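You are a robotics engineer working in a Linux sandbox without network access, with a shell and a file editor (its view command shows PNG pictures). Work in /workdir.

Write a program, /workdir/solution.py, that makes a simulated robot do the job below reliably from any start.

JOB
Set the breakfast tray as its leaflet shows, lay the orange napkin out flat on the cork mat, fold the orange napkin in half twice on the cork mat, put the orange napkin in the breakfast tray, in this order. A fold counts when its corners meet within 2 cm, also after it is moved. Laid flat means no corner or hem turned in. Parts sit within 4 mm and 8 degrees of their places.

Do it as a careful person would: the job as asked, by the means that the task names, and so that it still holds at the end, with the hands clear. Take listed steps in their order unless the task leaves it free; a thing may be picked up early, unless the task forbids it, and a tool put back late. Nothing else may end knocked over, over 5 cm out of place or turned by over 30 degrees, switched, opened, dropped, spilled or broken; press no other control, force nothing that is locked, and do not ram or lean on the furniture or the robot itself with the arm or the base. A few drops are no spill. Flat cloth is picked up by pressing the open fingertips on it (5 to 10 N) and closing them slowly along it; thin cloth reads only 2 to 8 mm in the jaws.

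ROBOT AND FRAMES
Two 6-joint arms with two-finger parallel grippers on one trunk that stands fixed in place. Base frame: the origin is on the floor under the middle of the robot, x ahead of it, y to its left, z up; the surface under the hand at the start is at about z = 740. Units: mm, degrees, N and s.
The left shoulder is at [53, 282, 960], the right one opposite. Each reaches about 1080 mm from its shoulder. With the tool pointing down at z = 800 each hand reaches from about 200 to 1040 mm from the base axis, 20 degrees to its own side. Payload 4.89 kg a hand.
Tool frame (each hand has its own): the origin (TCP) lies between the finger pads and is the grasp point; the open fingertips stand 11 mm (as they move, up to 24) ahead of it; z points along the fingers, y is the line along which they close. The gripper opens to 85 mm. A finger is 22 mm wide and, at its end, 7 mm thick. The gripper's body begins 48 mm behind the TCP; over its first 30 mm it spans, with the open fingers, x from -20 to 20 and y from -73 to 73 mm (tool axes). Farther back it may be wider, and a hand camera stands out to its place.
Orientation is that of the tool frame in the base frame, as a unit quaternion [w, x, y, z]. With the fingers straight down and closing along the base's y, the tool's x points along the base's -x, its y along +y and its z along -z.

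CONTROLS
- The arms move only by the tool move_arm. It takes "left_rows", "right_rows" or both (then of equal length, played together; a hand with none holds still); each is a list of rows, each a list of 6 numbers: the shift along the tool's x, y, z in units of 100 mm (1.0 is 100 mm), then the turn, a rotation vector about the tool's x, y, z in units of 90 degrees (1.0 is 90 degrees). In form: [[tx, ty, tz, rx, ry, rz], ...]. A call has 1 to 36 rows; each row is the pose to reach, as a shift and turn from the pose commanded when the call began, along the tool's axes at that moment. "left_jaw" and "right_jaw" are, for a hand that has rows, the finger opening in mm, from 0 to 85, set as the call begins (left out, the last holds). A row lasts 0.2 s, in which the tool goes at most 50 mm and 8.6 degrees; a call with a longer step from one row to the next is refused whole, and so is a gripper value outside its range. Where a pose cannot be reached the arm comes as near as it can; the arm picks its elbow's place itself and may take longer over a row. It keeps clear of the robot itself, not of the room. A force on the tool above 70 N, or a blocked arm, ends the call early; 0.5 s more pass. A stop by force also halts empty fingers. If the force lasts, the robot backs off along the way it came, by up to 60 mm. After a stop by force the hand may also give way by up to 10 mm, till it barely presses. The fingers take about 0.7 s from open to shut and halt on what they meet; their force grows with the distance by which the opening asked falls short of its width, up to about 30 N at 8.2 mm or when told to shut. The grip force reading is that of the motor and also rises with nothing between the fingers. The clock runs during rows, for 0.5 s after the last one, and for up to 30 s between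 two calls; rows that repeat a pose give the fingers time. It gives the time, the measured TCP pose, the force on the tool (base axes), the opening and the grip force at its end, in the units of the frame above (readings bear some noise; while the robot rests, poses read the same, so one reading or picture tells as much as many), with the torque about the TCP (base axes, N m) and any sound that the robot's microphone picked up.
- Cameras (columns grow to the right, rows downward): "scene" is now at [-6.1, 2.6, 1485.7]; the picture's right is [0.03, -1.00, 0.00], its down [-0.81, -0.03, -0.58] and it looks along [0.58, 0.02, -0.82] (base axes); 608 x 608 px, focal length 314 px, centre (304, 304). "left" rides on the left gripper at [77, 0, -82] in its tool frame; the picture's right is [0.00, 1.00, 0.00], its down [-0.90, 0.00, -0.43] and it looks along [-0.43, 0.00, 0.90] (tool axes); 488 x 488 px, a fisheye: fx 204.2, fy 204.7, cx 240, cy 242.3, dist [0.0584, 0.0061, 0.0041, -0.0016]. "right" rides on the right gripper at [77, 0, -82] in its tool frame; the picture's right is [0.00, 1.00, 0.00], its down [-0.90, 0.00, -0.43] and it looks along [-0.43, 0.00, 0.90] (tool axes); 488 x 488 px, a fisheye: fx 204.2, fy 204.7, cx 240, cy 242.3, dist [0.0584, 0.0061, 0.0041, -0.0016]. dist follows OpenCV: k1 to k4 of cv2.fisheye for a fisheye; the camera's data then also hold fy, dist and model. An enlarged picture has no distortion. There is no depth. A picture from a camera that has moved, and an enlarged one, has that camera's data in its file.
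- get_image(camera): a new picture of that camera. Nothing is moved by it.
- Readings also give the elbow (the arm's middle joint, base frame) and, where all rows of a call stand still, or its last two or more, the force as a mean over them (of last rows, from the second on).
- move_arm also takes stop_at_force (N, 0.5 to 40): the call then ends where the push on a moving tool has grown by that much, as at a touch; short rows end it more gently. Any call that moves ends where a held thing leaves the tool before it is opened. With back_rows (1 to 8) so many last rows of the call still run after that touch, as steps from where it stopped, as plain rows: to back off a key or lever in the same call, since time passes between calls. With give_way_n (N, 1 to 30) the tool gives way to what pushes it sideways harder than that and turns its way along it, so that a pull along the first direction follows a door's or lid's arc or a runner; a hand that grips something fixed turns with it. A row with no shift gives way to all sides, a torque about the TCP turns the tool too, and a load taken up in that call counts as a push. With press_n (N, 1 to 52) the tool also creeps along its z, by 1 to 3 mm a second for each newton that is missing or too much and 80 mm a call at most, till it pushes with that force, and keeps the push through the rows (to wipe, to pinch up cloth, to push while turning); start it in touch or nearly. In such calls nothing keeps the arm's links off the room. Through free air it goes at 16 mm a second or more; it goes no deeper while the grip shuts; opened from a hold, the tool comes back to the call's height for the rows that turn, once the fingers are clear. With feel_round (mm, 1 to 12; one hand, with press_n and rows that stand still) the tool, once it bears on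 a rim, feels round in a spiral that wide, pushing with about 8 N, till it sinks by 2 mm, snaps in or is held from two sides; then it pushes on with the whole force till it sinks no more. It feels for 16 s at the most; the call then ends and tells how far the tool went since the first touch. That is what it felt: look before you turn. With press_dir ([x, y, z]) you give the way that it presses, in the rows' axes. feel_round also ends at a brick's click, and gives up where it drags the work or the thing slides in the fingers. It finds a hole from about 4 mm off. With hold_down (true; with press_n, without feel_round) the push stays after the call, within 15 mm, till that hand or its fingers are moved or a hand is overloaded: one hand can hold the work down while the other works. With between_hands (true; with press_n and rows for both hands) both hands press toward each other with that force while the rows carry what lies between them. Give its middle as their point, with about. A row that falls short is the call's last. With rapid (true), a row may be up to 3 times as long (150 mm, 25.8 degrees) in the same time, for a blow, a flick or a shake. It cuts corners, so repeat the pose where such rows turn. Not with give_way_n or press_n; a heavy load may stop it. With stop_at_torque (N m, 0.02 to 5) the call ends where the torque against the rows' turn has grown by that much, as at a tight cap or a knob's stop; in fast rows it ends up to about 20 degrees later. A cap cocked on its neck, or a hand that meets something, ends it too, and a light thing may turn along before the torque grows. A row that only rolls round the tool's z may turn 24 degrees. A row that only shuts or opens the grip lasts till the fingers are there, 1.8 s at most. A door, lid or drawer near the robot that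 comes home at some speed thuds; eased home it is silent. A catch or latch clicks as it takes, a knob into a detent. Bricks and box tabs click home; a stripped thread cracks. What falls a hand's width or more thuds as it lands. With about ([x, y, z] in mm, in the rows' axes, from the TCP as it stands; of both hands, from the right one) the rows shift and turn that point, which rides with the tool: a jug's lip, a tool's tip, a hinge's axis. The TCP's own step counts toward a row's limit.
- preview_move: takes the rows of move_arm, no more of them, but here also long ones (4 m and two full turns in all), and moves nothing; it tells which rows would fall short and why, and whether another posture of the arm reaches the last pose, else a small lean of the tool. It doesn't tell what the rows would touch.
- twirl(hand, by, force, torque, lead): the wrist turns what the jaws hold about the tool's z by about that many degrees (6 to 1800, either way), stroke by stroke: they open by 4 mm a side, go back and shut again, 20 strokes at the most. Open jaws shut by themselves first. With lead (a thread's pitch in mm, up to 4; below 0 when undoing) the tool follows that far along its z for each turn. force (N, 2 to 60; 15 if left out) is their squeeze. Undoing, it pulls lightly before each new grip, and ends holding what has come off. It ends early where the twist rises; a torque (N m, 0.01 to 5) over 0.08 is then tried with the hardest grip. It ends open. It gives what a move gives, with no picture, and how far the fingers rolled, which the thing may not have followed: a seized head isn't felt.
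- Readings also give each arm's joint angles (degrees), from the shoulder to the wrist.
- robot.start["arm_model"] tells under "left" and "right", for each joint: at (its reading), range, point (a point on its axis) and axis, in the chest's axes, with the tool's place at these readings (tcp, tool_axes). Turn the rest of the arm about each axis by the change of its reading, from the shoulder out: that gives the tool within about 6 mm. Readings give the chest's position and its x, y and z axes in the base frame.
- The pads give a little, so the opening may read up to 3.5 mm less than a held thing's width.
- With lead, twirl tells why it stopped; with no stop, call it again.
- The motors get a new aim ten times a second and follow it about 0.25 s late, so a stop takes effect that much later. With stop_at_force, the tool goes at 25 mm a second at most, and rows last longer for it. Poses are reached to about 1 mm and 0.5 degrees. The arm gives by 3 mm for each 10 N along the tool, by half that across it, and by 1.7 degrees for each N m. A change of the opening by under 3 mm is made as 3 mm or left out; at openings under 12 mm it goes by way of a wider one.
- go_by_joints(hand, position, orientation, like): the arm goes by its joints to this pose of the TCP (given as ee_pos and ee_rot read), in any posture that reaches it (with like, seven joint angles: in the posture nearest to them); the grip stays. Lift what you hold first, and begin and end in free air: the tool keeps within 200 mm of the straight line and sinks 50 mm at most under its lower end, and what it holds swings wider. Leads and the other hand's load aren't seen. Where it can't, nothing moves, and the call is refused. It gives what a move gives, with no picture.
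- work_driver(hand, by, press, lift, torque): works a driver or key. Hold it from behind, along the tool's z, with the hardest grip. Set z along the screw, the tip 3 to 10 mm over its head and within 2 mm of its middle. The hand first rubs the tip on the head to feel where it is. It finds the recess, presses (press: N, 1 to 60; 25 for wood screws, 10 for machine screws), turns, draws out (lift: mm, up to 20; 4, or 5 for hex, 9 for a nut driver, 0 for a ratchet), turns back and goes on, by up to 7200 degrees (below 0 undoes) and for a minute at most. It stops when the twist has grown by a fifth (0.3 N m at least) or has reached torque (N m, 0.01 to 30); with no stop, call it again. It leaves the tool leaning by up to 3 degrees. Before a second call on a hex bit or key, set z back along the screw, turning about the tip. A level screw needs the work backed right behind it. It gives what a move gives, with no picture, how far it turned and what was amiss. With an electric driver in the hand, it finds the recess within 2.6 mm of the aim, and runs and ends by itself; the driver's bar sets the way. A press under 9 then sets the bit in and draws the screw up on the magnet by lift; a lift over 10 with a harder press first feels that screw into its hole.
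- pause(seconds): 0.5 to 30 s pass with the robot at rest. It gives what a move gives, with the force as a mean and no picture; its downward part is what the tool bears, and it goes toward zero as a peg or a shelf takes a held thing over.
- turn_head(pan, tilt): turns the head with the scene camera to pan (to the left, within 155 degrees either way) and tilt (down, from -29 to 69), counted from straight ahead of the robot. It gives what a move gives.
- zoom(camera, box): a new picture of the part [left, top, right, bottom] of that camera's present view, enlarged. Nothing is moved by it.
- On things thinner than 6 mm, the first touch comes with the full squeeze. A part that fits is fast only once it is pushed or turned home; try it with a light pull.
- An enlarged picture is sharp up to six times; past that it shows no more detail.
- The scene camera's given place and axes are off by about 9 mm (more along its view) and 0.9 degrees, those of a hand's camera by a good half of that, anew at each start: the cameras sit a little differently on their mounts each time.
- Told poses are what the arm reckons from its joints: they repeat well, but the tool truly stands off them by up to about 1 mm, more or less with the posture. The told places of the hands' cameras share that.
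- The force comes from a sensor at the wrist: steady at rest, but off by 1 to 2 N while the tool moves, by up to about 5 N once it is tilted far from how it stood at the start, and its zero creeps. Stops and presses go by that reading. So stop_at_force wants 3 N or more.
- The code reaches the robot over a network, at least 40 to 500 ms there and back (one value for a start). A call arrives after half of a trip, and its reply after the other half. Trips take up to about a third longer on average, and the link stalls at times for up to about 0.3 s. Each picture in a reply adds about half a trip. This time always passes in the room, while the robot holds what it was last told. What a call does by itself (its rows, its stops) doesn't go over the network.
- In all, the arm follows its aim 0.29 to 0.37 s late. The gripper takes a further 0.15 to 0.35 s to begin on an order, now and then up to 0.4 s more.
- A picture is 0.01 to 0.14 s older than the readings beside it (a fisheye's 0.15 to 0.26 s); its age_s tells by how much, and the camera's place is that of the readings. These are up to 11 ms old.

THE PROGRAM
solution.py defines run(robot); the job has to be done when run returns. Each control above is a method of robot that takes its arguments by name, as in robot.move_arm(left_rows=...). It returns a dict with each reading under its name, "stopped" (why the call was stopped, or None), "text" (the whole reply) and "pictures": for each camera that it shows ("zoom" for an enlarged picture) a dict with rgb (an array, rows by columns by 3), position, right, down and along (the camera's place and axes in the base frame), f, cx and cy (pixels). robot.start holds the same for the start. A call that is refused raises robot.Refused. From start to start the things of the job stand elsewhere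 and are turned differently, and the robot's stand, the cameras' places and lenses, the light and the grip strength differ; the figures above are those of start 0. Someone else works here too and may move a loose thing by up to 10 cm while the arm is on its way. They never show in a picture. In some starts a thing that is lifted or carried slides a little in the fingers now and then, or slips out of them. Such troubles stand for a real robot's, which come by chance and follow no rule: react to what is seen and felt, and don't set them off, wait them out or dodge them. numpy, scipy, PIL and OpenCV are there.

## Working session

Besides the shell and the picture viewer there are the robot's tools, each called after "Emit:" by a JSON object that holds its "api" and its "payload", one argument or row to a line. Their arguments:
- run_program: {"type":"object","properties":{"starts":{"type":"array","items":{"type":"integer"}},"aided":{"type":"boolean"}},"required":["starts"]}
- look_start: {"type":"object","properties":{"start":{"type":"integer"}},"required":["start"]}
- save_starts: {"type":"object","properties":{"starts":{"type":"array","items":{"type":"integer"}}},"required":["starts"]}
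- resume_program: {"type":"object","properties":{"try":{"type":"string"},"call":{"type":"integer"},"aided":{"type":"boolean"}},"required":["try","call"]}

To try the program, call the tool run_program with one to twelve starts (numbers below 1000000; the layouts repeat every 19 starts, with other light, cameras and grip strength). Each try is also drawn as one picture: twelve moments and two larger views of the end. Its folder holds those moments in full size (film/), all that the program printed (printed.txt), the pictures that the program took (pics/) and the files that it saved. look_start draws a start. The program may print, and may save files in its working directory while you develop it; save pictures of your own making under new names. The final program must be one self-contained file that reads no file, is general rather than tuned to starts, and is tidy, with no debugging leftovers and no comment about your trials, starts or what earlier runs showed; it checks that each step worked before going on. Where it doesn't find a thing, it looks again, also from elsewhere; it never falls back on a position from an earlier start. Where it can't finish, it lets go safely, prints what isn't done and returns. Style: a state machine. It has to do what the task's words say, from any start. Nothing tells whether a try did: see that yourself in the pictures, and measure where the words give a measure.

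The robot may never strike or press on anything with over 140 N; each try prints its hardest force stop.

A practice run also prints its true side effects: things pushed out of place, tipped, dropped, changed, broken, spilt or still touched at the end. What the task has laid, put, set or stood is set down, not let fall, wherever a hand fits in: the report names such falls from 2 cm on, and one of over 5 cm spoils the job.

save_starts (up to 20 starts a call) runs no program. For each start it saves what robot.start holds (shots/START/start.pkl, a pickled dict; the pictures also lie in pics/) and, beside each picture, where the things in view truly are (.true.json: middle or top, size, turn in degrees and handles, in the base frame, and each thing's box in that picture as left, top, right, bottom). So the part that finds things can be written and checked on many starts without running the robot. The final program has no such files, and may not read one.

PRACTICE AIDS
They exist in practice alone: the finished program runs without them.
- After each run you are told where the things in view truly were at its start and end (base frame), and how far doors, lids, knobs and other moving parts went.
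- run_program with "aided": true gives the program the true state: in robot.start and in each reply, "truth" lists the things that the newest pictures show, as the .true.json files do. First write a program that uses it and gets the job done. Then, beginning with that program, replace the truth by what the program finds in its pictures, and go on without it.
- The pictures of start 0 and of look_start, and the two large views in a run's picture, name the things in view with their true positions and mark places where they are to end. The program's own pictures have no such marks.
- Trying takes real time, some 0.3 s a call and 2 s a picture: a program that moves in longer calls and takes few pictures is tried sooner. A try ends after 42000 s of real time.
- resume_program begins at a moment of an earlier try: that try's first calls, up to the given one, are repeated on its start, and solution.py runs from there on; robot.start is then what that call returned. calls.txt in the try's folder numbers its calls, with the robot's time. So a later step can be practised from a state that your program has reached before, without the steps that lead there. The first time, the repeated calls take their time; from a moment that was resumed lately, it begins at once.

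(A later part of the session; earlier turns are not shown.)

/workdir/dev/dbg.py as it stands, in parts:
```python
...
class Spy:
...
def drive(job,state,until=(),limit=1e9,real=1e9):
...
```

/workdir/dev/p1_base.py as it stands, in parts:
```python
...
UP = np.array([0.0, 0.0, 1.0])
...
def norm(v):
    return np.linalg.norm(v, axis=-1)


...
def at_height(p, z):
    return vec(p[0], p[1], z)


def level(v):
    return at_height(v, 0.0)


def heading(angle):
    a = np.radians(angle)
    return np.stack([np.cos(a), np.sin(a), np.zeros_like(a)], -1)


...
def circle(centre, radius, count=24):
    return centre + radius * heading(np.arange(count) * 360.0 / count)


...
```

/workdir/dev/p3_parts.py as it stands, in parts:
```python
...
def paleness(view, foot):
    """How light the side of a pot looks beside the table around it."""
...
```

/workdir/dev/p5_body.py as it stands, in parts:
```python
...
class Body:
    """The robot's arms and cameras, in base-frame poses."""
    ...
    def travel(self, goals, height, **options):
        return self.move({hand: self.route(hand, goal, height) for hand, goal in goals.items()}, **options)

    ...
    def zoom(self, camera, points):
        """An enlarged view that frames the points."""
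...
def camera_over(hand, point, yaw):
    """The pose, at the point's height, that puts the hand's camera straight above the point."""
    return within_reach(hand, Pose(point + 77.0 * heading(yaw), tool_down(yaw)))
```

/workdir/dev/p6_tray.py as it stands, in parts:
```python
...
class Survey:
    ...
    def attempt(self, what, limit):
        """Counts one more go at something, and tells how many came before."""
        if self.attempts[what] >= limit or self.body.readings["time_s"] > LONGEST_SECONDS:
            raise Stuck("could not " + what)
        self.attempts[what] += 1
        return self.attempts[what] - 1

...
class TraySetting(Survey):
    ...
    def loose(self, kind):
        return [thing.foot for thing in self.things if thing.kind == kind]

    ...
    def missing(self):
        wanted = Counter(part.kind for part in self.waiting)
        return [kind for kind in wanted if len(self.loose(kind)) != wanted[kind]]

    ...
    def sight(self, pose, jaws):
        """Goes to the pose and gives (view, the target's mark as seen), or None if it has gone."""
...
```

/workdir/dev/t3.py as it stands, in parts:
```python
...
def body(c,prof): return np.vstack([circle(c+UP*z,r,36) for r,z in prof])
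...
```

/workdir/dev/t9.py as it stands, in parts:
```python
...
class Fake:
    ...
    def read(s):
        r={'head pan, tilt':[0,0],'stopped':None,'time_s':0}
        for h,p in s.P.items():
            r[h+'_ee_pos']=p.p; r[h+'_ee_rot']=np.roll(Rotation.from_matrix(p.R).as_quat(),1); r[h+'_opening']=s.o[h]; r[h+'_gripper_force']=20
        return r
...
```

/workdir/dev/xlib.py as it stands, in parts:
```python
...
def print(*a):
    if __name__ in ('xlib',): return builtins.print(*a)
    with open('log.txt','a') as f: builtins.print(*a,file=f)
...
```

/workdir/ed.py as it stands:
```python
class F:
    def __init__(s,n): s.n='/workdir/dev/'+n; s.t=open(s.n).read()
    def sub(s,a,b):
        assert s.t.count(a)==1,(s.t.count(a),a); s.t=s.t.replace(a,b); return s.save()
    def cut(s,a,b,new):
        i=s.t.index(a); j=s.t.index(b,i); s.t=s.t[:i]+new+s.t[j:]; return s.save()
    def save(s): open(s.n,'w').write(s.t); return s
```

```bash
cd /workdir; sed -n 1,260p dev/p6_tray.py
```

```text
# ----------------------------------------------------------- state machine

STEPS = ("set the tray", "lay the napkin out flat", "fold the napkin twice", "put the napkin in the tray")
LONGEST_SECONDS = 3600.0
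PARK_Z = 1120.0
HOVER_Z = 880.0
LOOKOUT = (70.0, -42.0)  # in the tray, beside the rack
SEARCH_TILES = ((-180, 130), (-180, -40), (-180, -210), (-30, -240), (-150, 280), (-30, -70), (-30, 100), (0, 270),
                (120, -240))
# Where in the tray a fallen part is laid, which way its foot then points, and where it is stood up.
LYING_SPOT, LYING_WAY, STANDING_SPOT = (-35.0, 10.0), -75.0, (-35.0, 90.0)


class Stuck(Exception):
    """The job cannot be finished."""


class Survey:
    """States that find the mat and the tray. Each state is a method that returns the next one."""

    def __init__(self, body):
        self.body = body
        self.facing = bearing(sum(body.pose(hand).p for hand in SIDE))
        self.mat = self.tray = None
        self.attempts = Counter()
        self.steps_done = 0

    def attempt(self, what, limit):
        """Counts one more go at something, and tells how many came before."""
        if self.attempts[what] >= limit or self.body.readings["time_s"] > LONGEST_SECONDS:
            raise Stuck("could not " + what)
        self.attempts[what] += 1
        return self.attempts[what] - 1

    def surface(self, point):
        tops = (rack_of(self.tray), TRAY_FLOOR_Z + RACK_DEPTH), (self.tray, TRAY_FLOOR_Z), (self.mat, MAT_Z)
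        return at_height(point, next((z for slab, z in tops if slab.outside_by(point) < 0), TABLE_Z))

    def parking(self, hand):
        angle = self.facing + 22 * SIDE[hand]
        return Pose(at_height(shoulder(hand) + 430 * heading(angle), PARK_Z), tool_down(angle + 18 * SIDE[hand]))

    def survey(self, hand, over, yaw):
        """The wide view of one hand from above a place, with the other hand out of the way."""
        goals = {hand: camera_over(hand, over, yaw), OTHER[hand]: self.parking(OTHER[hand])}
        self.body.travel(goals, over[2], jaws=85, settle=1)
        return self.body.look(hand)

    def find_mat(self):
        tries = self.attempt("find the cork mat", 6)
        distance, turn = ((580, 16), (440, 20), (700, 12), (560, 40), (560, -10), (560, 60))[tries]
        over = at_height(distance * heading(self.facing + turn), 1080)
        self.mat = (find_slab(self.survey("left", over, self.facing), MAT_SIZE, over, self.facing)
                    or find_slab(self.body.look("scene"), MAT_SIZE, over, self.facing))
        if self.mat is None:
            return self.find_mat
        self.facing = bearing(self.mat.point(0, -150))
        return self.find_tray

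    def find_tray(self):
        tries = self.attempt("find the tray", 8)
        over = self.mat.point(-30, (-350, -500, -200, 0)[tries % 4], 1050)
        self.tray = find_slab(self.survey("right", over, self.mat.yaw), TRAY_SIZE, over, self.mat.yaw)
        return self.calibrate_cameras if self.tray else self.find_tray

    def calibrate_cameras(self):
        """Finds how the cameras sit on their mounts, from the tray's and the mat's edges."""
        body, mat = self.body, self.mat
        pictures = [("right", body.zoom("right", circle(self.tray.centre, 235)).picture)]
        body.travel({"left": camera_over("left", mat.point(-60, 100, 1060), mat.yaw)}, 1060, jaws=85, settle=2)
        pictures.append(("left", body.zoom("left", Slab((420, 420, 0), *mat.place).vertices()).picture))
        for turn, z in ((-75, 910), (0, 870), (85, 910)):
            spots = {hand: mat.point(-160, 160 * side) for hand, side in SIDE.items()}
            body.travel({hand: camera_over(hand, at_height(spots[hand], z), mat.yaw + turn) for hand in SIDE},
                        z, jaws=85, settle=2)
            pictures += [(hand, body.zoom(hand, circle(spots[hand], 110)).picture) for hand in SIDE]
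        errors, self.mat, self.tray, seen = calibrate(pictures, mat, self.tray)
        body.errors.update(errors)
        return self.choose_part if seen > 0.6 else self.find_mat


class TraySetting(Survey):
    """States that stand the parts in the tray's rack, with the right hand."""

    def __init__(self, body):
        super().__init__(body)
        self.waiting = list(PARTS)
        self.things, self.suspects = [], []
        self.target = self.width = self.source = self.grip = self.fallen = None

    @property
    def part(self):
        return self.waiting[0]

    def loose(self, kind):
        return [thing.foot for thing in self.things if thing.kind == kind]

    def note(self, seen):
        """Updates where the things stand that are not in the rack yet."""
        seats = [seat_of(part, self.tray) for part in PARTS if part not in self.waiting]
        for thing in seen:
            if all(norm(level(thing.foot - seat)) > 20 for seat in seats):
                self.forget(thing.foot)
                if thing.kind != "pot":
                    self.things = [old for old in self.things if old.kind != thing.kind]
                self.things.append(thing)

    def forget(self, place):
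        self.things = [thing for thing in self.things if norm(level(thing.foot - place)) > 22]

    def missing(self):
        wanted = Counter(part.kind for part in self.waiting)
        return [kind for kind in wanted if len(self.loose(kind)) != wanted[kind]]

    def choose_part(self):
        if not self.waiting:
            return self.find_napkin
        if self.part.kind in self.missing():
            return self.look_at_suspect if self.suspects else self.search_parts
        feet, self.suspects = self.loose(self.part.kind), []
        self.target = feet[0]
        return self.tell_salt if len(feet) > 1 else self.pick_part

    def search_parts(self):
        """Looks over the tray's surroundings, tile by tile, till everything still needed is found."""
        tries = self.attempt("find the " + self.part.name, 9)
        ahead, left, z = ((-70, 0, 1020), (-150, -80, 980), (-120, 150, 980))[tries % 3]
        self.body.travel({"right": camera_over("right", self.tray.point(ahead, left, z), self.tray.yaw)},
                         HOVER_Z, jaws=85, settle=2)
        self.things, tiles = [], []
        centres = [self.tray.point(*tile) for tile in SEARCH_TILES]
        for centre in centres if self.target is None else [*centres, at_height(self.target, TABLE_Z)]:
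            tiles.append((self.body.zoom("right", circle(centre + 40 * UP, 115)), centre))
            self.note(find_things(*tiles[-1], 150))
            if not self.missing():
                break
        if self.part.kind in self.missing():
            self.suspects = self.likely_places(tiles)
        return self.choose_part

    def tell_salt(self):
        """Looks at both pots from the side; the paler one holds the salt."""
        self.attempt("tell the salt from the pepper", 8)
        shades = []
        for foot in self.loose("pot"):
            others = [thing.foot for thing in self.things if thing.foot is not foot]

            def free_view(turn):
                line = foot + np.outer((30, 50, 70), heading(self.tray.yaw + turn))
                return min(45, *(norm((line - other)[:, :2]).min() for other in others))

            side = max((-60, 60, -90, 90, -30, 30), key=free_view)
            eye = at_height(foot + 190 * heading(self.tray.yaw + side), HOVER_Z)
            self.body.travel({"right": camera_over("right", eye, self.tray.yaw - 45 * np.sign(side))},
                             HOVER_Z, jaws=85, settle=1)
            shades.append(paleness(self.body.zoom("right", circle(foot + 25 * UP, 60)), foot))
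        self.target = self.loose("pot")[int(np.argmax(shades))]
        return self.pick_part if max(shades) > 1.5 * min(shades) else self.search_parts

    def sight(self, pose, jaws):
        """Goes to the pose and gives (view, the target's mark as seen), or None if it has gone."""
        self.body.travel({"right": pose}, pose.p[2], jaws=jaws, settle=2)
        view = self.body.zoom("right", circle(self.target + 40 * UP, 75))
        seen = find_things(view, self.target, 110)
        foot = nearest(seen, self.part.kind, self.target, 18)
        self.forget(self.target)
        self.note(seen)
        self.suspects = [self.target] if foot is None else []
        return None if foot is None else (view, foot + SHAPES[self.part.kind].mark * UP)

    def standing(self):
        return self.things + [Thing(part.kind, seat_of(part, self.tray)) for part in PARTS
                              if part not in self.waiting and part.hole != self.part.hole]

    def others(self):
        """The things that the part in work has to keep clear of."""
        return [thing for thing in self.standing() if norm(level(thing.foot - self.target)) > 22]

    def grip_pose(self, foot, yaw, tilt):
        turn = tool_down(yaw, tilt)
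        pads = foot + (self.part.tips + 12) * UP
        return Pose(pads - (tip_length(2 * SHAPES[self.part.kind].radius) - 12) * turn[:, 2], turn)

    def held_at(self, foot):
        """The pose that has the held part upright, with its foot at this place."""
        return Pose(foot + self.grip.p, self.grip.R)

    def choose_grip(self, opening):
        """The heading and tilt at which the hand reaches the target with most room for its fingers."""
        def merit(grip):
            yaw, tilt = grip
            return (min(finger_room(self.target, yaw, opening, self.others(), self.tray), 12)
                    + 100 * all(reaches("right", self.grip_pose(self.target + z * UP, *grip)) for z in (0, 72))
                    - 0.01 * abs(yaw - self.tray.yaw) + 0.1 * tilt)

        return max(itertools.product(self.tray.yaw + np.arange(-90, 91, 10), range(0, -29, -4)), key=merit)

    def lower(self, pose, speed):
        """Feels its way down to the pose; tells whether it got there."""
        return any(self.body.move({"right": [pose]}, speed, stop_at_force=5)
                   and self.body.pose("right").p[2] < pose.p[2] + 3 for _ in range(2))

    def pick_part(self):
        tries = self.attempt("pick up the " + self.part.name, 12)
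        body, shape = self.body, SHAPES[self.part.kind]
        opening = 2 * shape.radius + 14
        first = self.sight(camera_over("right", at_height(self.target, HOVER_Z), self.tray.yaw), 85)
        if first is None:
            return self.choose_part
        self.target = first[1] - shape.mark * UP
        if tries >= 2 and rack_of(self.tray).outside_by(self.target) < shape.radius + 10:
            self.fallen = Fallen(1.0, self.surface(self.target) + shape.radius * UP, self.tray.yaw)
            return self.lay_out
        yaw, tilt = self.choose_grip(opening)
        second = self.sight(self.grip_pose(self.target + 72 * UP, yaw, tilt), opening)
        if second is None:
            return self.choose_part
        foot = triangulate([first, second]) - shape.mark * UP
        if not -4 < foot[2] - TABLE_Z < 32 or norm(level(foot - self.target)) > 6:
            return self.choose_part
        self.source, self.grip = self.grip_pose(foot, yaw, tilt), self.grip_pose(np.zeros(3), self.tray.yaw, tilt)
        return self.carry_part if self.grasp() else self.start_over

    def clamp(self, width, leeway):
        """Grips the part, an egg gently; notes the jaws' opening if they have found about this width."""
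        jaws = width - (5 if self.part.kind == "egg" else 10)
        self.body.stay(["right"], jaws=jaws)
        if max(jaws + 1.5, width - leeway) < self.body.opening("right") < width + leeway:
            self.width = self.body.opening("right")

    def grasp(self):
        """Comes down on the part and grips it; tells whether it has got it."""
        if self.body.move({"right": [above(self.source, 40)]}) and self.lower(self.source, 20):
            self.clamp(2 * SHAPES[self.part.kind].radius, 3.5)
        if self.holding():
            self.forget(self.target)
        return self.holding()

    def holding(self):
        return self.width is not None and self.body.opening("right") > self.width - 2.5

    def let_go(self):
        self.body.stay(["right"], jaws=max(self.width or 0, 2 * SHAPES[self.part.kind].radius) + 14)
        self.width = None
        self.body.move({"right": [self.body.raised("right", HOVER_Z)]}, speed=120, settle=1)

    def start_over(self):
        """Puts a part that is still in the hand back where it stood, and looks anew."""
        if self.holding():
            self.body.travel({"right": above(self.source, 25)}, HOVER_Z)
            self.lower(self.source, 12)
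        self.let_go()
        return self.search_parts

    def foot_in_hand(self):
        now = self.body.pose("right")
        return now.p - now.R @ self.grip.R.T @ self.grip.p

    def seen_at(self, foot, leeway, share=0.6):
        return stands_at(self.body.zoom("right", circle(foot + 40 * UP, 45)), self.part.kind, foot, leeway, share)
```

```bash
cd /workdir; grep -n "def paleness" -A16 dev/p3_parts.py; sed -n 1,135p dev/p3_parts.py; cat dev/t48.py; python3 dev/t48.py 082_start364 144 183 250
```

```text
208:def paleness(view, foot):
209-    """How light the side of a pot looks beside the table around it."""
210-    light = Colours(view.rgb).light
211-    facing = bearing(view.position - foot)
212-    wall = [foot + SHAPES["pot"].radius * heading(facing + turn) + z * UP
213-            for turn in range(-30, 31, 10) for z in range(8, 33, 4)]
214-    table = np.percentile(view.sample(light, circle(foot, 45)), 65)
215-    return float(np.median(view.sample(light, np.array(wall))) / table)
216-
217-
218-def room(points, things):
219-    """The least gap between the points and the things, seen from above."""
220-    return min((norm((points - thing.foot)[:, :2]).min() - SHAPES[thing.kind].radius for thing in things), default=99)
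221-
222-
223-def finger_room(foot, yaw, opening, others, tray):
224-    """The least gap between the open fingers around `foot` and the other things or the tray's rim."""
# ------------------------------------------------------------------- parts

# tips: the fingertips' height over the part's foot; hole: its place along the rack;
# seat: the height of its foot over the tray's floor. The order is the leaflet's.
Part = namedtuple("Part", "name kind tips hole seat")
PARTS = (
    Part("egg cup", "cup", 26.0, 81.0, 0.0),
    Part("boiled egg", "egg", 23.0, 81.0, 24.0),
    Part("jam jar", "jar", 22.0, 23.0, 0.0),
    Part("salt pot", "pot", 25.0, -31.0, 0.0),
    Part("pepper pot", "pot", 25.0, -83.5, 0.0),
)
RACK_LINE = -119.5
RACK_DEPTH = 10.0

# mark: the height of the round feature by which a thing is found; hues: that feature's colour;
# profile: (radius, height) along its body; pitch: how far its top points down when it lies on its side.
Shape = namedtuple("Shape", "radius height mark hues profile pitch")
EGG_PROFILE = [(20.4 * np.sin(a) * (1 + 0.09 * np.cos(a)), 27.0 * (1 - np.cos(a))) for a in np.linspace(0, np.pi, 21)]
SHAPES = {
    "cup": Shape(24.0, 46.0, 46.0, (195, 235, 0.35), ((21, 0), (21, 3), (8, 8), (8, 14), (20, 26), (24, 46)), -4),
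    "egg": Shape(20.4, 54.0, 27.0, (19, 31.5, 0.25), EGG_PROFILE, 14),
    "jar": Shape(19.5, 45.0, 45.0, (43, 58, 0.3), ((19, 0), (19.5, 45)), 0),
    "pot": Shape(16.0, 56.0, 56.0, None, ((16, 0), (16, 50), (11, 56)), 0),
}
CAP_HOLES_RADIUS = 5.6

Thing = namedtuple("Thing", "kind foot")
# A thing on its side. match: how well it was seen, up to 1; way: the bearing toward its foot.
Fallen = namedtuple("Fallen", "match middle way")


def seat_of(part, tray):
    return tray.point(part.hole, RACK_LINE, TRAY_FLOOR_Z + part.seat)


def rack_of(tray):
    return Slab((226.0, 78.0, RACK_DEPTH), *tray.point(0, RACK_LINE)[:2], tray.yaw)


def feature_vertices(kind, foot):
    """The egg's shell, or the top rim of any other thing."""
    shape = SHAPES[kind]
    rim = [(shape.radius, shape.height), (shape.radius, shape.height - (7 if kind == "jar" else 1))]
    profile = shape.profile if kind == "egg" else rim
    return np.vstack([circle(foot + z * UP, radius, 36) for radius, z in profile])


def band_kernel(inner, outer, step):
    cells = np.arange(-int(outer / step), int(outer / step) + 1) * step
    radius = np.hypot(*np.meshgrid(cells, cells))
    band = np.float32((radius >= inner) & (radius <= outer))
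    return band / band.sum()


def band_mean(image, inner, outer, step):
    return cv2.filter2D(np.float32(image), -1, band_kernel(inner, outer, step))


def peaks(score, plan, least, count):
    """The best few places of a score map, at least 25 mm apart."""
    score = score.copy()
    for _ in range(count):
        _, best, _, cell = cv2.minMaxLoc(score)
        if best < least:
            return
        yield plan.point(cell)
        cv2.circle(score, cell, int(25 / plan.step), 0, -1)


def feature_image(colours, kind):
    """A picture in which this kind of thing is lighter than the table and the tray."""
    red, green, blue = cv2.split(colours.image)
    if kind == "egg":
        return cv2.GaussianBlur(3 * red - 4.5 * green + 1.5 * blue, (0, 0), 1.0)
    return green - blue if kind == "jar" else blue - red


def fit_coloured(view, colours, kind, foot, share=0.6):
    """The exact foot of a cup, egg or jar at about this place, or None unless such a share of its outline shows."""
    image, nearer = feature_image(colours, kind), unit(view.position - foot - SHAPES[kind].mark * UP)
    x, seen = fit_outlines(lambda x: [(view, image, feature_vertices(kind, foot + level(x) + x[2] * nearer))],
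                           np.zeros(3), vec(10, 10, 3), (5, 2, 0.7))
    return foot + level(x) if seen[0] > share and abs(x[2]) < 22 else None


def blobs(view, colours, shape, around, half):
    """The feet, on the level of `around`, of round patches with the shape's size and colour."""
    plan = Plan(around + shape.mark * UP, half, 2.0)
    mask = view.sample(colours.mask(*shape.hues), plan.points)
    score = (band_mean(mask, 0, 0.9 * shape.radius, plan.step)
             - band_mean(mask, 1.25 * shape.radius, 1.7 * shape.radius, plan.step))
    return [at_height(place, around[2]) for place in peaks(score, plan, 0.55, 3)]


def find_coloured(view, colours, kind, around, half):
    """The foot of the cup, egg or jar that stands on the level of `around`, or None."""
    feet = (fit_coloured(view, colours, kind, foot) for foot in blobs(view, colours, SHAPES[kind], around, half))
    return next((foot for foot in feet if foot is not None), None)


def lying_rings(shape, profile, middle, way):
    rings = np.array([circle((z - shape.height / 2) * UP, radius) for radius, z in profile])
    return middle + rings @ spin(heading(90), 90 + shape.pitch) @ spin(UP, -way)


def silhouette(view, shape, middle, way, count=60):
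    """The outline of a lying thing as seen on its middle's level: offsets from the middle, and their normals."""
    seen = view.on_plane(view.project(lying_rings(shape, shape.profile, middle, way)), middle[2]) - middle
    mask = np.zeros((501, 501), np.uint8)
    for pair in zip(seen, seen[1:]):
        cv2.fillConvexPoly(mask, cv2.convexHull(np.int32(np.round(5 * np.vstack(pair)[:, :2] + 250))), 1)
    outline = outlines(mask)[0][:, 0] / 5 - 50
    marks = np.arange(count) * len(outline) // count
    return outline[marks], bearing(outline[(marks + 8) % len(outline)] - outline[marks - 8]) + 90


def find_fallen(view, kind, around, half, step=1.0):
    """Matches for a thing on its side, by outline and colour: the best of each 50 mm square and way, best first."""
    shape, colours = SHAPES[kind], Colours(view.rgb)
    plan, block, margin = Plan(around + shape.radius * UP, half + 52, step), int(25 / step), int(76 / step)
    slopes = np.stack(np.gradient(np.log(view.sample(colours.image, plan.points) + 20), axis=(1, 0)), -1)
    steep = [norm(slopes @ heading(turn)[:2]) for turn in range(0, 180, 15)]
    edges = [cv2.blur(cv2.dilate(np.clip((steep[k] - steep[k - 6]) / 0.04, 0, 1), disc(1)), (2, 2)) for k in range(12)]
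    coloured = colours.mask(*shape.hues) if shape.hues else np.ones(colours.hue.shape, np.uint8)

    def match(cell, way):
        offsets, normals = silhouette(view, shape, plan.point(cell), way)
        score = np.mean([edges[int(round(normal / 15)) % 12][y:y + 2 * block + 1, x:x + 2 * block + 1]
                         for (x, y), normal in zip(np.int32(np.round(offsets / step + cell - block)), normals)], axis=0)
        _, best, _, shift = cv2.minMaxLoc(score)
        middle = plan.point(cell + np.subtract(shift, block))
        mark = lying_rings(shape, [(shape.radius, shape.mark - 3)], middle, way)[0]
        return Fallen(best * (0.7 + 0.3 * view.sample(coloured, mark[mark[:, 2] > middle[2] + 10]).mean()), middle, way)

exec(open('/workdir/dev/tl.py').read())
d='/workdir/runs/%s'%sys.argv[1]; lo,hi=int(sys.argv[2]),int(sys.argv[3]); S=int(sys.argv[4]) if len(sys.argv)>4 else 200; ims=[]
for f in sorted(glob.glob(d+'/pics/*.png')):
    k=int(os.path.basename(f).split('_')[0])
    if lo<=k<=hi:
        p=loadpic(f); im=cv2.resize(np.uint8(p['rgb']),(S,S),interpolation=cv2.INTER_AREA)
        cv2.putText(im,'%d %d,%d,%d'%(k,*p['position']),(2,14),0,.45,(0,255,255),1); ims.append(im)
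grid(ims,1500//S)
```

View /workdir/pics/m.png

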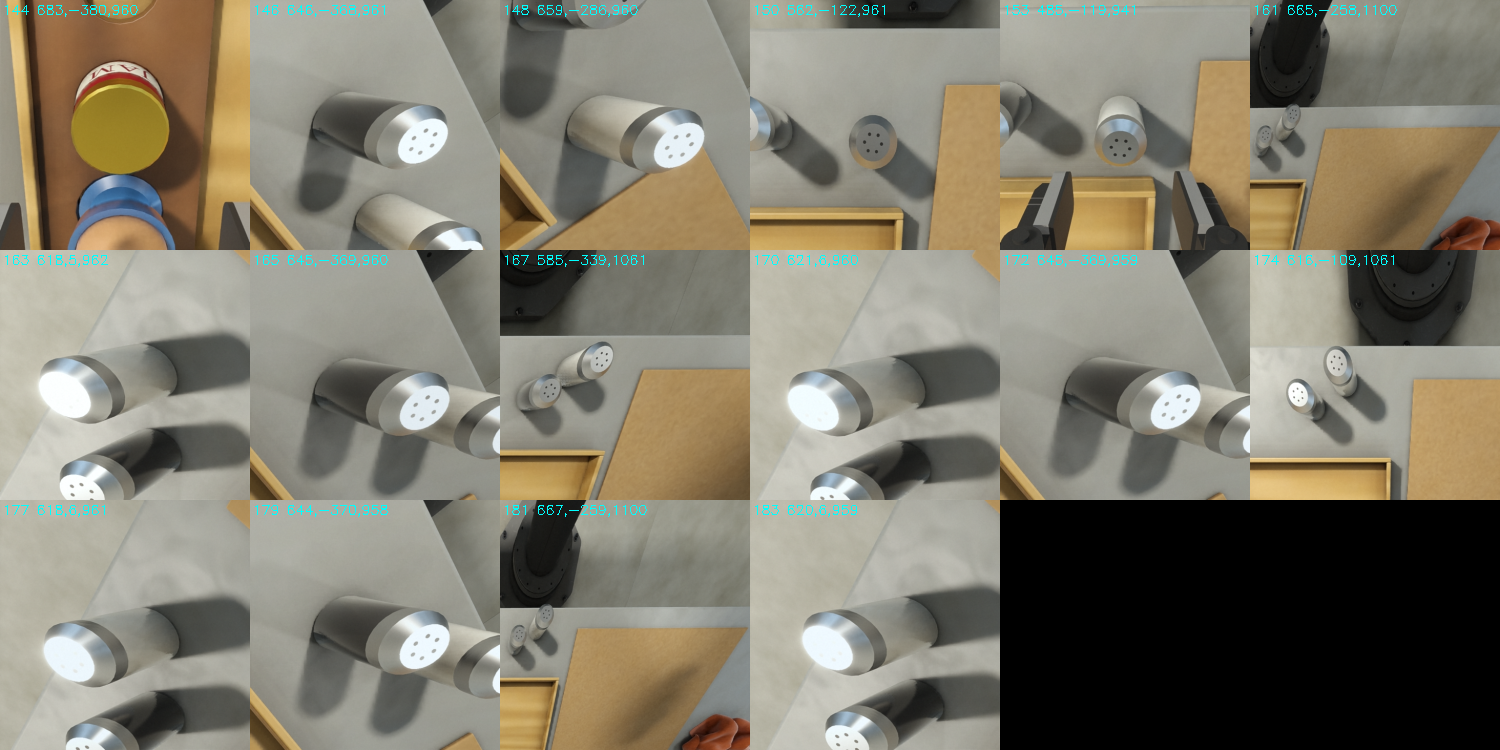

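```bash
cd /workdir; cat > ed83.py <<'EOF'
from ed import F
f=F('p6_tray.py')
s=open('dev/p6_tray.py').read()
a=s.index('    def tell_salt(self):'); b=s.index('    def sight(self, pose, jaws):')
new='''    def shade_of(self, foot, side):
        eye = at_height(foot + 190 * heading(self.tray.yaw + side), HOVER_Z)
        self.body.travel({"right": camera_over("right", eye, self.tray.yaw - 45 * np.sign(side))},
                         HOVER_Z, jaws=85, settle=1)
        return paleness(self.body.zoom("right", circle(foot + 25 * UP, 60)), foot)

    def tell_salt(self):
        """Looks at both pots from one side, in doubt from another; the paler one holds the salt."""
        self.attempt("tell the salt from the pepper", 12)
        pots = self.loose("pot")

        def merit(side):
            line = np.outer((30, 50, 70), heading(self.tray.yaw + side))
            free = min(norm((foot + line - thing.foot)[:, :2]).min()
                       for foot in pots for thing in self.things if thing.foot is not foot)
            return min(free, 45) - 15 * self.doubts[side]

        side = max((-60, 60, -90, 90, -30, 30), key=merit)
        shades = [self.shade_of(foot, side) for foot in pots]
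        self.target = pots[int(np.argmax(shades))]
        if max(shades) > 1.5 * min(shades):
            return self.pick_part
        self.doubts[side] += 1
        return self.search_parts

'''
open('dev/p6_tray.py','w').write(s[:a]+new+s[b:])
F('p6_tray.py').sub("self.things, self.suspects = [], []\n","self.things, self.suspects, self.doubts = [], [], Counter()\n")
EOF
python3 ed83.py; cat fin mf mk; cat dev/e13.py | head -30; grep -n "def drive" -A30 dev/dbg.py
```

```text
#!/bin/bash
cd /workdir; ./mk p1_base.py p2_see.py p3_parts.py p4_cloth.py p5_body.py p6_tray.py p7_napkin.py p9_main.py
#!/bin/bash
# full job with logging
cd /workdir; ./mk p1_base.py p2_see.py p3_parts.py p4_cloth.py p5_body.py p6_tray.py p7_napkin.py dbg.py e9.py
#!/bin/bash
cd /workdir/dev; cat "$@" > ../solution.py; python3 -m py_compile ../solution.py; date
HELD=[]
class Job(PartRighting):
    def find_napkin(self): return None
    def seat_part(self):
        pose=self.body.pose('right'); foot=pose.p-self.grip.p
        v=self.body.zoom('right',circle(foot+SHAPES[self.part.kind].mark*UP,45))
        t=[t for t in self.body.robot.truth or [] if self.part.name.split()[0] in t['name'] and self.part.name.split()[-1] in t['name']]
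        HELD.append((self.part.kind,foot,v.picture,self.body.errors['right'],t)); pickle.dump(HELD,open('held.pkl','wb'))
        LOG('    HELD',self.part.name,foot,[(x['centre'],x.get('tilt')) for x in t])
        return super().seat_part()
def run(robot):
    spy=Spy(robot); job=Job(Body(spy)); drive(job,job.find_mat,limit=520)
    job.body.travel({"right": camera_over("right", job.tray.point(-70,0,1020), job.tray.yaw)},900); job.body.look('right')
    for t in spy.truth or []:
        if 'tilt' in t: LOG('END',t['name'],t['centre'],t['tilt'],t['foot_top_z'])
38:def drive(job,state,until=(),limit=1e9,real=1e9):
39-    try:
40-        while state is not None and state.__name__ not in until and job.body.robot.t<limit and time.time()-T0<real:
41-            LOG('STATE',state.__name__); STATE[0]=state.__name__; n=state.__name__; state=state()
42-            if n.startswith(('fold_','check_s','inspect_n','press_top')) and job.cloth:
43-                report(job,n)
44-                if not n.startswith('ins'):
45-                    h=min(SIDE,key=lambda h:job.body.pose(h).p[2])
46-                    for p in ([np.array(job.body.robot.thing('orange napkin')['own_corners'][0])] if n!='fold_once' and job.body.robot.truth else []):
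47-                        v=job.body.zoom(h,circle(p,60)); NPIC[0]+=1; cv2.imwrite('c%02dz.jpg'%NPIC[0],np.uint8(np.clip(v.rgb[...,::-1],0,255)))
48-    except Exception:
49-        LOG(traceback.format_exc()); print(traceback.format_exc()[-200:])
50-    return state
51-
52-NPIC=[0]; STATE=['']
53-_fc=find_cloth
54-def find_cloth(view,around,half,*a):
55-    cl=_fc(view,around,half,*a); im=np.uint8(np.clip(view.rgb,0,255)); NPIC[0]+=1
56-    if cl:
57-        for c in cl.corners():
58-            a,b=np.int32(view.project(np.array([c.tip,c.tip-12*heading(c.inward)])))
59-            cv2.line(im,a,b,(0,255,0),2); cv2.putText(im,'%d'%c.angle,b,0,.6,(255,255,255),2)
60-        LOG('    -> cloth',NPIC[0],'area %.3f'%(cl.area/NAPKIN_SIDE**2),[(np.round(c.tip[:2]).tolist(),int(c.angle)) for c in cl.corners()] if half>100 else '')
61-    cv2.putText(im,STATE[0],(5,480),0,.8,(255,255,0),2)
62-    cv2.imwrite('c%02d%s.jpg'%(NPIC[0],'w' if half>100 else 'h'),im[...,::-1]); return cl
63-
64-def snap(job,p,r=60):
65-    v=job.body.zoom('scene',circle(p,r)); NPIC[0]+=1; cv2.imwrite('c%02ds.jpg'%NPIC[0],np.uint8(np.clip(v.rgb[...,::-1],0,255)))
66-def report(job,what):
67-    t=job.body.robot.thing('orange napkin'); cl=job.cloth; f=cl.frame()
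68-    m=f"RESULT {what} sides {norm(f-np.roll(f,1,0))} gaps {np.array([cl.gap_to(p) for p in f])}"
```

```bash
cd /workdir; cat > dev/e16.py <<'EOF'

class Job(PartRighting):
    def choose_part(self):
        if self.missing() and self.attempts['find the egg cup']<3: return self.search_parts
        salt=np.array(self.body.robot.thing('salt pot')['centre'])
        pots=sorted(self.loose('pot'),key=lambda f:norm(level(f-salt))); out=[]
        for side in (-90,-60,-30,30,60,90):
            line=np.outer((30,50,70),heading(self.tray.yaw+side))
            free=min(norm((foot+line-t.foot)[:,:2]).min() for foot in pots for t in self.things if t.foot is not foot)
            a,b=[self.shade_of(f,side) for f in pots]
            out.append('%d:%.2f/%.2f=%.1f(%d)'%(side,a,b,a/b,min(free,45)))
        print(' '.join(out))
def run(robot):
    spy=Spy(robot); job=Job(Body(spy)); drive(job,job.find_mat,limit=520)
EOF
./mk p1_base.py p2_see.py p3_parts.py p4_cloth.py p5_body.py p6_tray.py p7_napkin.py dbg.py e16.py
```

```text
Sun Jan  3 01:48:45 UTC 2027
```

Emit:
{"api": "run_program", "payload": {
  "starts": [364,356,352,353,344,349],
  "aided": true
}}

```text
start 364: the program ran to its end; ended at 70 s after 54 calls; force stops 0; side effects: none; picture: runs/083_start364/film.png
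truly, at the start (base frame, mm): egg cup middle [571.0, -322.0, 763.0], turned 68.0 degrees; boiled egg middle [648.0, -474.0, 771.0], turned -109.0 degrees; salt pot middle [564.0, -122.0, 768.0], turned -96.0 degrees; pepper pot middle [552.0, -204.0, 768.0], turned -65.0 degrees; little jam jar middle [555.0, -532.0, 762.0], turned -89.0 degrees; orange napkin middle [789.0, 430.0, 760.0], its own corners [[772.0, 451.0, 741.0], [757.0, 347.0, 742.0], [908.0, 485.0, 741.0], [836.0, 514.0, 741.0]], 26% lying open; cork mat top [713.0, 125.0, 743.0], turned -90.0 degrees; breakfast tray top [738.0, -220.0, 746.0], turned -90.0 degrees; breakfast tray middle [738.0, -260.0, 752.0], turned -90.0 degrees; egg ring middle [648.0, -474.0, 746.0], turned -109.0 degrees
truly, at the end (base frame, mm): egg cup middle [571.0, -322.0, 763.0], turned 68.0 degrees; boiled egg middle [648.0, -474.0, 771.0], turned -109.0 degrees; salt pot middle [564.0, -122.0, 768.0], turned -96.0 degrees; pepper pot middle [552.0, -204.0, 768.0], turned -65.0 degrees; little jam jar middle [555.0, -532.0, 762.0], turned -89.0 degrees; orange napkin middle [789.0, 430.0, 760.0], its own corners [[772.0, 451.0, 741.0], [757.0, 347.0, 742.0], [908.0, 485.0, 741.0], [836.0, 514.0, 741.0]], 26% lying open; cork mat top [713.0, 125.0, 743.0], turned -90.0 degrees; breakfast tray top [738.0, -220.0, 746.0], turned -90.0 degrees; breakfast tray middle [738.0, -260.0, 752.0], turned -90.0 degrees; egg ring middle [648.0, -474.0, 746.0], turned -109.0 degrees; breakfast tray leaflet middle [1031.0, -211.0, 873.0], turned -92.0 degrees
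-90:1.09/0.44=2.5(17) -60:0.88/0.43=2.1(45) -30:0.73/0.37=2.0(45) 30:0.61/0.21=3.0(45) 60:0.64/0.21=3.0(32) 90:0.75/0.26=2.9(17)

start 356: the program ran to its end; ended at 69 s after 43 calls; force stops 0; side effects: none; picture: runs/083_start356/film.png
truly, at the start (base frame, mm): egg cup middle [248.0, -669.0, 763.0], turned -108.0 degrees; boiled egg middle [295.0, -572.0, 767.0], turned 139.0 degrees; salt pot middle [380.0, -494.0, 768.0], turned -135.0 degrees; pepper pot middle [352.0, -542.0, 768.0], turned -121.0 degrees; little jam jar middle [320.0, -634.0, 762.0], turned -144.0 degrees; orange napkin middle [854.0, -250.0, 763.0], its own corners [[865.0, -211.0, 741.0], [785.0, -297.0, 743.0], [850.0, -216.0, 767.0], [958.0, -195.0, 741.0]], 20% lying open; cork mat top [663.0, -486.0, 743.0], turned -135.0 degrees; breakfast tray top [437.0, -748.0, 746.0], turned -135.0 degrees; egg ring middle [180.0, -748.0, 746.0], turned -135.0 degrees; breakfast tray middle [409.0, -776.0, 752.0], turned -135.0 degrees; lemon square middle [18.0, -1167.0, 762.0], turned -137.0 degrees; brownie middle [-52.0, -1096.0, 762.0], turned -132.0 degrees; breakfast tray leaflet middle [596.0, -1009.0, 873.0], turned -132.0 degrees; cooling board middle [-47.0, -1162.0, 745.0], turned -135.0 degrees
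truly, at the end (base frame, mm): egg cup middle [248.0, -669.0, 763.0], turned -108.0 degrees; boiled egg middle [295.0, -572.0, 767.0], turned 139.0 degrees; salt pot middle [380.0, -494.0, 768.0], turned -135.0 degrees; pepper pot middle [352.0, -542.0, 768.0], turned -121.0 degrees; little jam jar middle [320.0, -634.0, 762.0], turned -144.0 degrees; orange napkin middle [854.0, -250.0, 763.0], its own corners [[865.0, -211.0, 741.0], [785.0, -297.0, 743.0], [850.0, -216.0, 767.0], [958.0, -195.0, 741.0]], 20% lying open; cork mat top [663.0, -486.0, 743.0], turned -135.0 degrees; breakfast tray top [437.0, -748.0, 746.0], turned -135.0 degrees; breakfast tray middle [409.0, -776.0, 752.0], turned -135.0 degrees; egg ring middle [180.0, -748.0, 746.0], turned -135.0 degrees
-90:1.05/0.21=5.0(14) -60:1.01/0.25=4.1(14) -30:0.81/0.26=3.1(39) 30:0.67/0.15=4.6(45) 60:0.67/0.13=5.2(39) 90:0.82/0.29=2.9(14)

start 352: the program ran to its end; ended at 61 s after 44 calls; force stops 0; side effects: none; picture: runs/083_start352/film.png
truly, at the start (base frame, mm): egg cup middle [304.0, -320.0, 763.0], turned -86.0 degrees; boiled egg middle [357.0, -513.0, 767.0], turned -100.0 degrees; salt pot middle [276.0, -90.0, 768.0], turned -67.0 degrees; pepper pot middle [273.0, -212.0, 768.0], turned 132.0 degrees; little jam jar middle [332.0, -235.0, 762.0], turned -95.0 degrees; orange napkin middle [419.0, 458.0, 762.0], its own corners [[398.0, 476.0, 741.0], [432.0, 374.0, 743.0], [368.0, 499.0, 754.0], [419.0, 560.0, 741.0]], 17% lying open; cork mat top [463.0, 125.0, 743.0], turned -90.0 degrees; breakfast tray top [488.0, -220.0, 746.0], turned -90.0 degrees; breakfast tray middle [488.0, -260.0, 752.0], turned -90.0 degrees; breakfast tray leaflet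 middle [796.0, -89.0, 873.0], turned -82.0 degrees; egg ring middle [306.0, -402.0, 746.0], turned -90.0 degrees
truly, at the end (base frame, mm): egg cup middle [304.0, -320.0, 763.0], turned -86.0 degrees; boiled egg middle [357.0, -513.0, 767.0], turned -100.0 degrees; salt pot middle [276.0, -90.0, 768.0], turned -67.0 degrees; pepper pot middle [273.0, -212.0, 768.0], turned 132.0 degrees; little jam jar middle [332.0, -235.0, 762.0], turned -95.0 degrees; orange napkin middle [419.0, 458.0, 762.0], its own corners [[398.0, 476.0, 741.0], [432.0, 374.0, 743.0], [368.0, 499.0, 754.0], [419.0, 560.0, 741.0]], 17% lying open; cork mat top [463.0, 125.0, 743.0], turned -90.0 degrees; breakfast tray top [488.0, -220.0, 746.0], turned -90.0 degrees; breakfast tray middle [488.0, -260.0, 752.0], turned -90.0 degrees; egg ring middle [306.0, -402.0, 746.0], turned -90.0 degrees
-90:1.01/0.34=3.0(45) -60:0.83/0.33=2.5(39) -30:0.82/0.34=2.4(11) 30:0.68/0.28=2.4(45) 60:0.71/0.30=2.4(45) 90:0.80/0.33=2.4(45)

start 353: the program ran to its end; ended at 66 s after 44 calls; force stops 0; side effects: none; picture: runs/083_start353/film.png
truly, at the start (base frame, mm): egg cup middle [749.0, -420.0, 763.0], turned -77.0 degrees; boiled egg middle [675.0, -278.0, 767.0], turned -47.0 degrees; salt pot middle [633.0, -57.0, 768.0], turned -101.0 degrees; pepper pot middle [627.0, -119.0, 768.0], turned -100.0 degrees; little jam jar middle [645.0, -186.0, 762.0], turned -13.0 degrees; orange napkin middle [843.0, 474.0, 759.0], its own corners [[812.0, 479.0, 743.0], [851.0, 384.0, 742.0], [792.0, 528.0, 764.0], [805.0, 546.0, 741.0]], 20% lying open; cork mat top [813.0, 175.0, 743.0], turned -90.0 degrees; breakfast tray top [838.0, -170.0, 746.0], turned -90.0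 degrees; egg ring middle [656.0, -352.0, 746.0], turned -90.0 degrees; breakfast tray middle [838.0, -210.0, 752.0], turned -90.0 degrees
truly, at the end (base frame, mm): egg cup middle [749.0, -420.0, 763.0], turned -77.0 degrees; boiled egg middle [675.0, -278.0, 767.0], turned -47.0 degrees; salt pot middle [633.0, -57.0, 768.0], turned -101.0 degrees; pepper pot middle [627.0, -119.0, 768.0], turned -100.0 degrees; little jam jar middle [645.0, -186.0, 762.0], turned -13.0 degrees; orange napkin middle [843.0, 474.0, 759.0], its own corners [[812.0, 479.0, 743.0], [851.0, 384.0, 742.0], [792.0, 528.0, 764.0], [805.0, 546.0, 741.0]], 20% lying open; cork mat top [813.0, 175.0, 743.0], turned -90.0 degrees; breakfast tray top [838.0, -170.0, 746.0], turned -90.0 degrees; breakfast tray middle [838.0, -210.0, 752.0], turned -90.0 degrees; egg ring middle [656.0, -352.0, 746.0], turned -90.0 degrees
-90:1.02/0.38=2.7(9) -60:0.80/0.36=2.3(17) -30:0.74/0.39=1.9(45) 30:0.68/0.17=4.0(45) 60:0.67/0.19=3.6(27) 90:0.80/0.32=2.5(9)

start 344: the program ran to its end; ended at 66 s after 44 calls; force stops 0; side effects: none; picture: runs/083_start344/film.png
truly, at the start (base frame, mm): egg cup middle [447.0, -326.0, 763.0], turned 118.0 degrees; boiled egg middle [447.0, -642.0, 767.0], turned 97.0 degrees; salt pot middle [469.0, -488.0, 768.0], turned 155.0 degrees; pepper pot middle [407.0, -242.0, 768.0], turned 135.0 degrees; little jam jar middle [456.0, -409.0, 762.0], turned 104.0 degrees; orange napkin middle [592.0, 258.0, 761.0], its own corners [[566.0, 282.0, 741.0], [604.0, 178.0, 743.0], [542.0, 284.0, 741.0], [581.0, 364.0, 741.0]], 19% lying open; cork mat top [613.0, -25.0, 743.0], turned -90.0 degrees; breakfast tray top [638.0, -370.0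, 746.0], turned -90.0 degrees; egg ring middle [456.0, -552.0, 746.0], turned -90.0 degrees; breakfast tray middle [638.0, -410.0, 752.0], turned -90.0 degrees; breakfast tray leaflet middle [922.0, -429.0, 873.0], turned -83.0 degrees
truly, at the end (base frame, mm): egg cup middle [447.0, -326.0, 763.0], turned 118.0 degrees; boiled egg middle [447.0, -642.0, 767.0], turned 97.0 degrees; salt pot middle [469.0, -488.0, 768.0], turned 155.0 degrees; pepper pot middle [407.0, -242.0, 768.0], turned 135.0 degrees; little jam jar middle [456.0, -409.0, 762.0], turned 104.0 degrees; orange napkin middle [592.0, 258.0, 761.0], its own corners [[566.0, 282.0, 741.0], [604.0, 178.0, 743.0], [542.0, 284.0, 741.0], [581.0, 364.0, 741.0]], 19% lying open; cork mat top [613.0, -25.0, 743.0], turned -90.0 degrees; breakfast tray top [638.0, -370.0, 746.0], turned -90.0 degrees; breakfast tray middle [638.0, -410.0, 752.0], turned -90.0 degrees
-90:0.99/0.44=2.3(41) -60:0.78/0.39=2.0(23) -30:0.72/0.34=2.1(45) 30:0.61/0.18=3.3(45) 60:0.61/0.18=3.3(45) 90:0.78/0.23=3.5(14)

start 349: the program ran to its end; ended at 61 s after 44 calls; force stops 0; side effects: none; picture: runs/083_start349/film.png
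truly, at the start (base frame, mm): egg cup middle [556.0, -425.0, 763.0], turned -90.0 degrees; boiled egg middle [548.0, -316.0, 767.0], turned 102.0 degrees; salt pot middle [523.0, -228.0, 768.0], turned -170.0 degrees; pepper pot middle [577.0, -231.0, 768.0], turned 34.0 degrees; little jam jar middle [612.0, -628.0, 762.0], turned -178.0 degrees; orange napkin middle [715.0, 349.0, 760.0], its own corners [[705.0, 367.0, 741.0], [676.0, 255.0, 743.0], [681.0, 329.0, 787.0], [772.0, 451.0, 741.0]], 22% lying open; cork mat top [713.0, 25.0, 743.0], turned -90.0 degrees; breakfast tray top [738.0, -320.0, 746.0], turned -90.0 degrees; breakfast tray middle [738.0, -360.0, 752.0], turned -90.0 degrees; egg ring middle [556.0, -502.0, 746.0], turned -90.0 degrees; breakfast tray leaflet middle [1018.0, -344.0, 873.0], turned -93.0 degrees
truly, at the end (base frame, mm): egg cup middle [556.0, -425.0, 763.0], turned -90.0 degrees; boiled egg middle [548.0, -316.0, 767.0], turned 102.0 degrees; salt pot middle [523.0, -228.0, 768.0], turned -170.0 degrees; pepper pot middle [577.0, -231.0, 768.0], turned 34.0 degrees; little jam jar middle [612.0, -628.0, 762.0], turned -178.0 degrees; orange napkin middle [715.0, 349.0, 760.0], its own corners [[705.0, 367.0, 741.0], [676.0, 255.0, 743.0], [681.0, 329.0, 787.0], [772.0, 451.0, 741.0]], 22% lying open; cork mat top [713.0, 25.0, 743.0], turned -90.0 degrees; breakfast tray top [738.0, -320.0, 746.0], turned -90.0 degrees; breakfast tray middle [738.0, -360.0, 752.0], turned -90.0 degrees; egg ring middle [556.0, -502.0, 746.0], turned -90.0 degrees
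-90:1.10/0.43=2.6(30) -60:0.85/0.40=2.1(29) -30:0.62/0.34=1.8(24) 30:0.52/0.29=1.8(30) 60:0.72/0.29=2.5(45) 90:0.89/0.36=2.5(45)
```

```bash
cd /workdir; ./fin
```

```text
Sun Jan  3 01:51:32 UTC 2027
```

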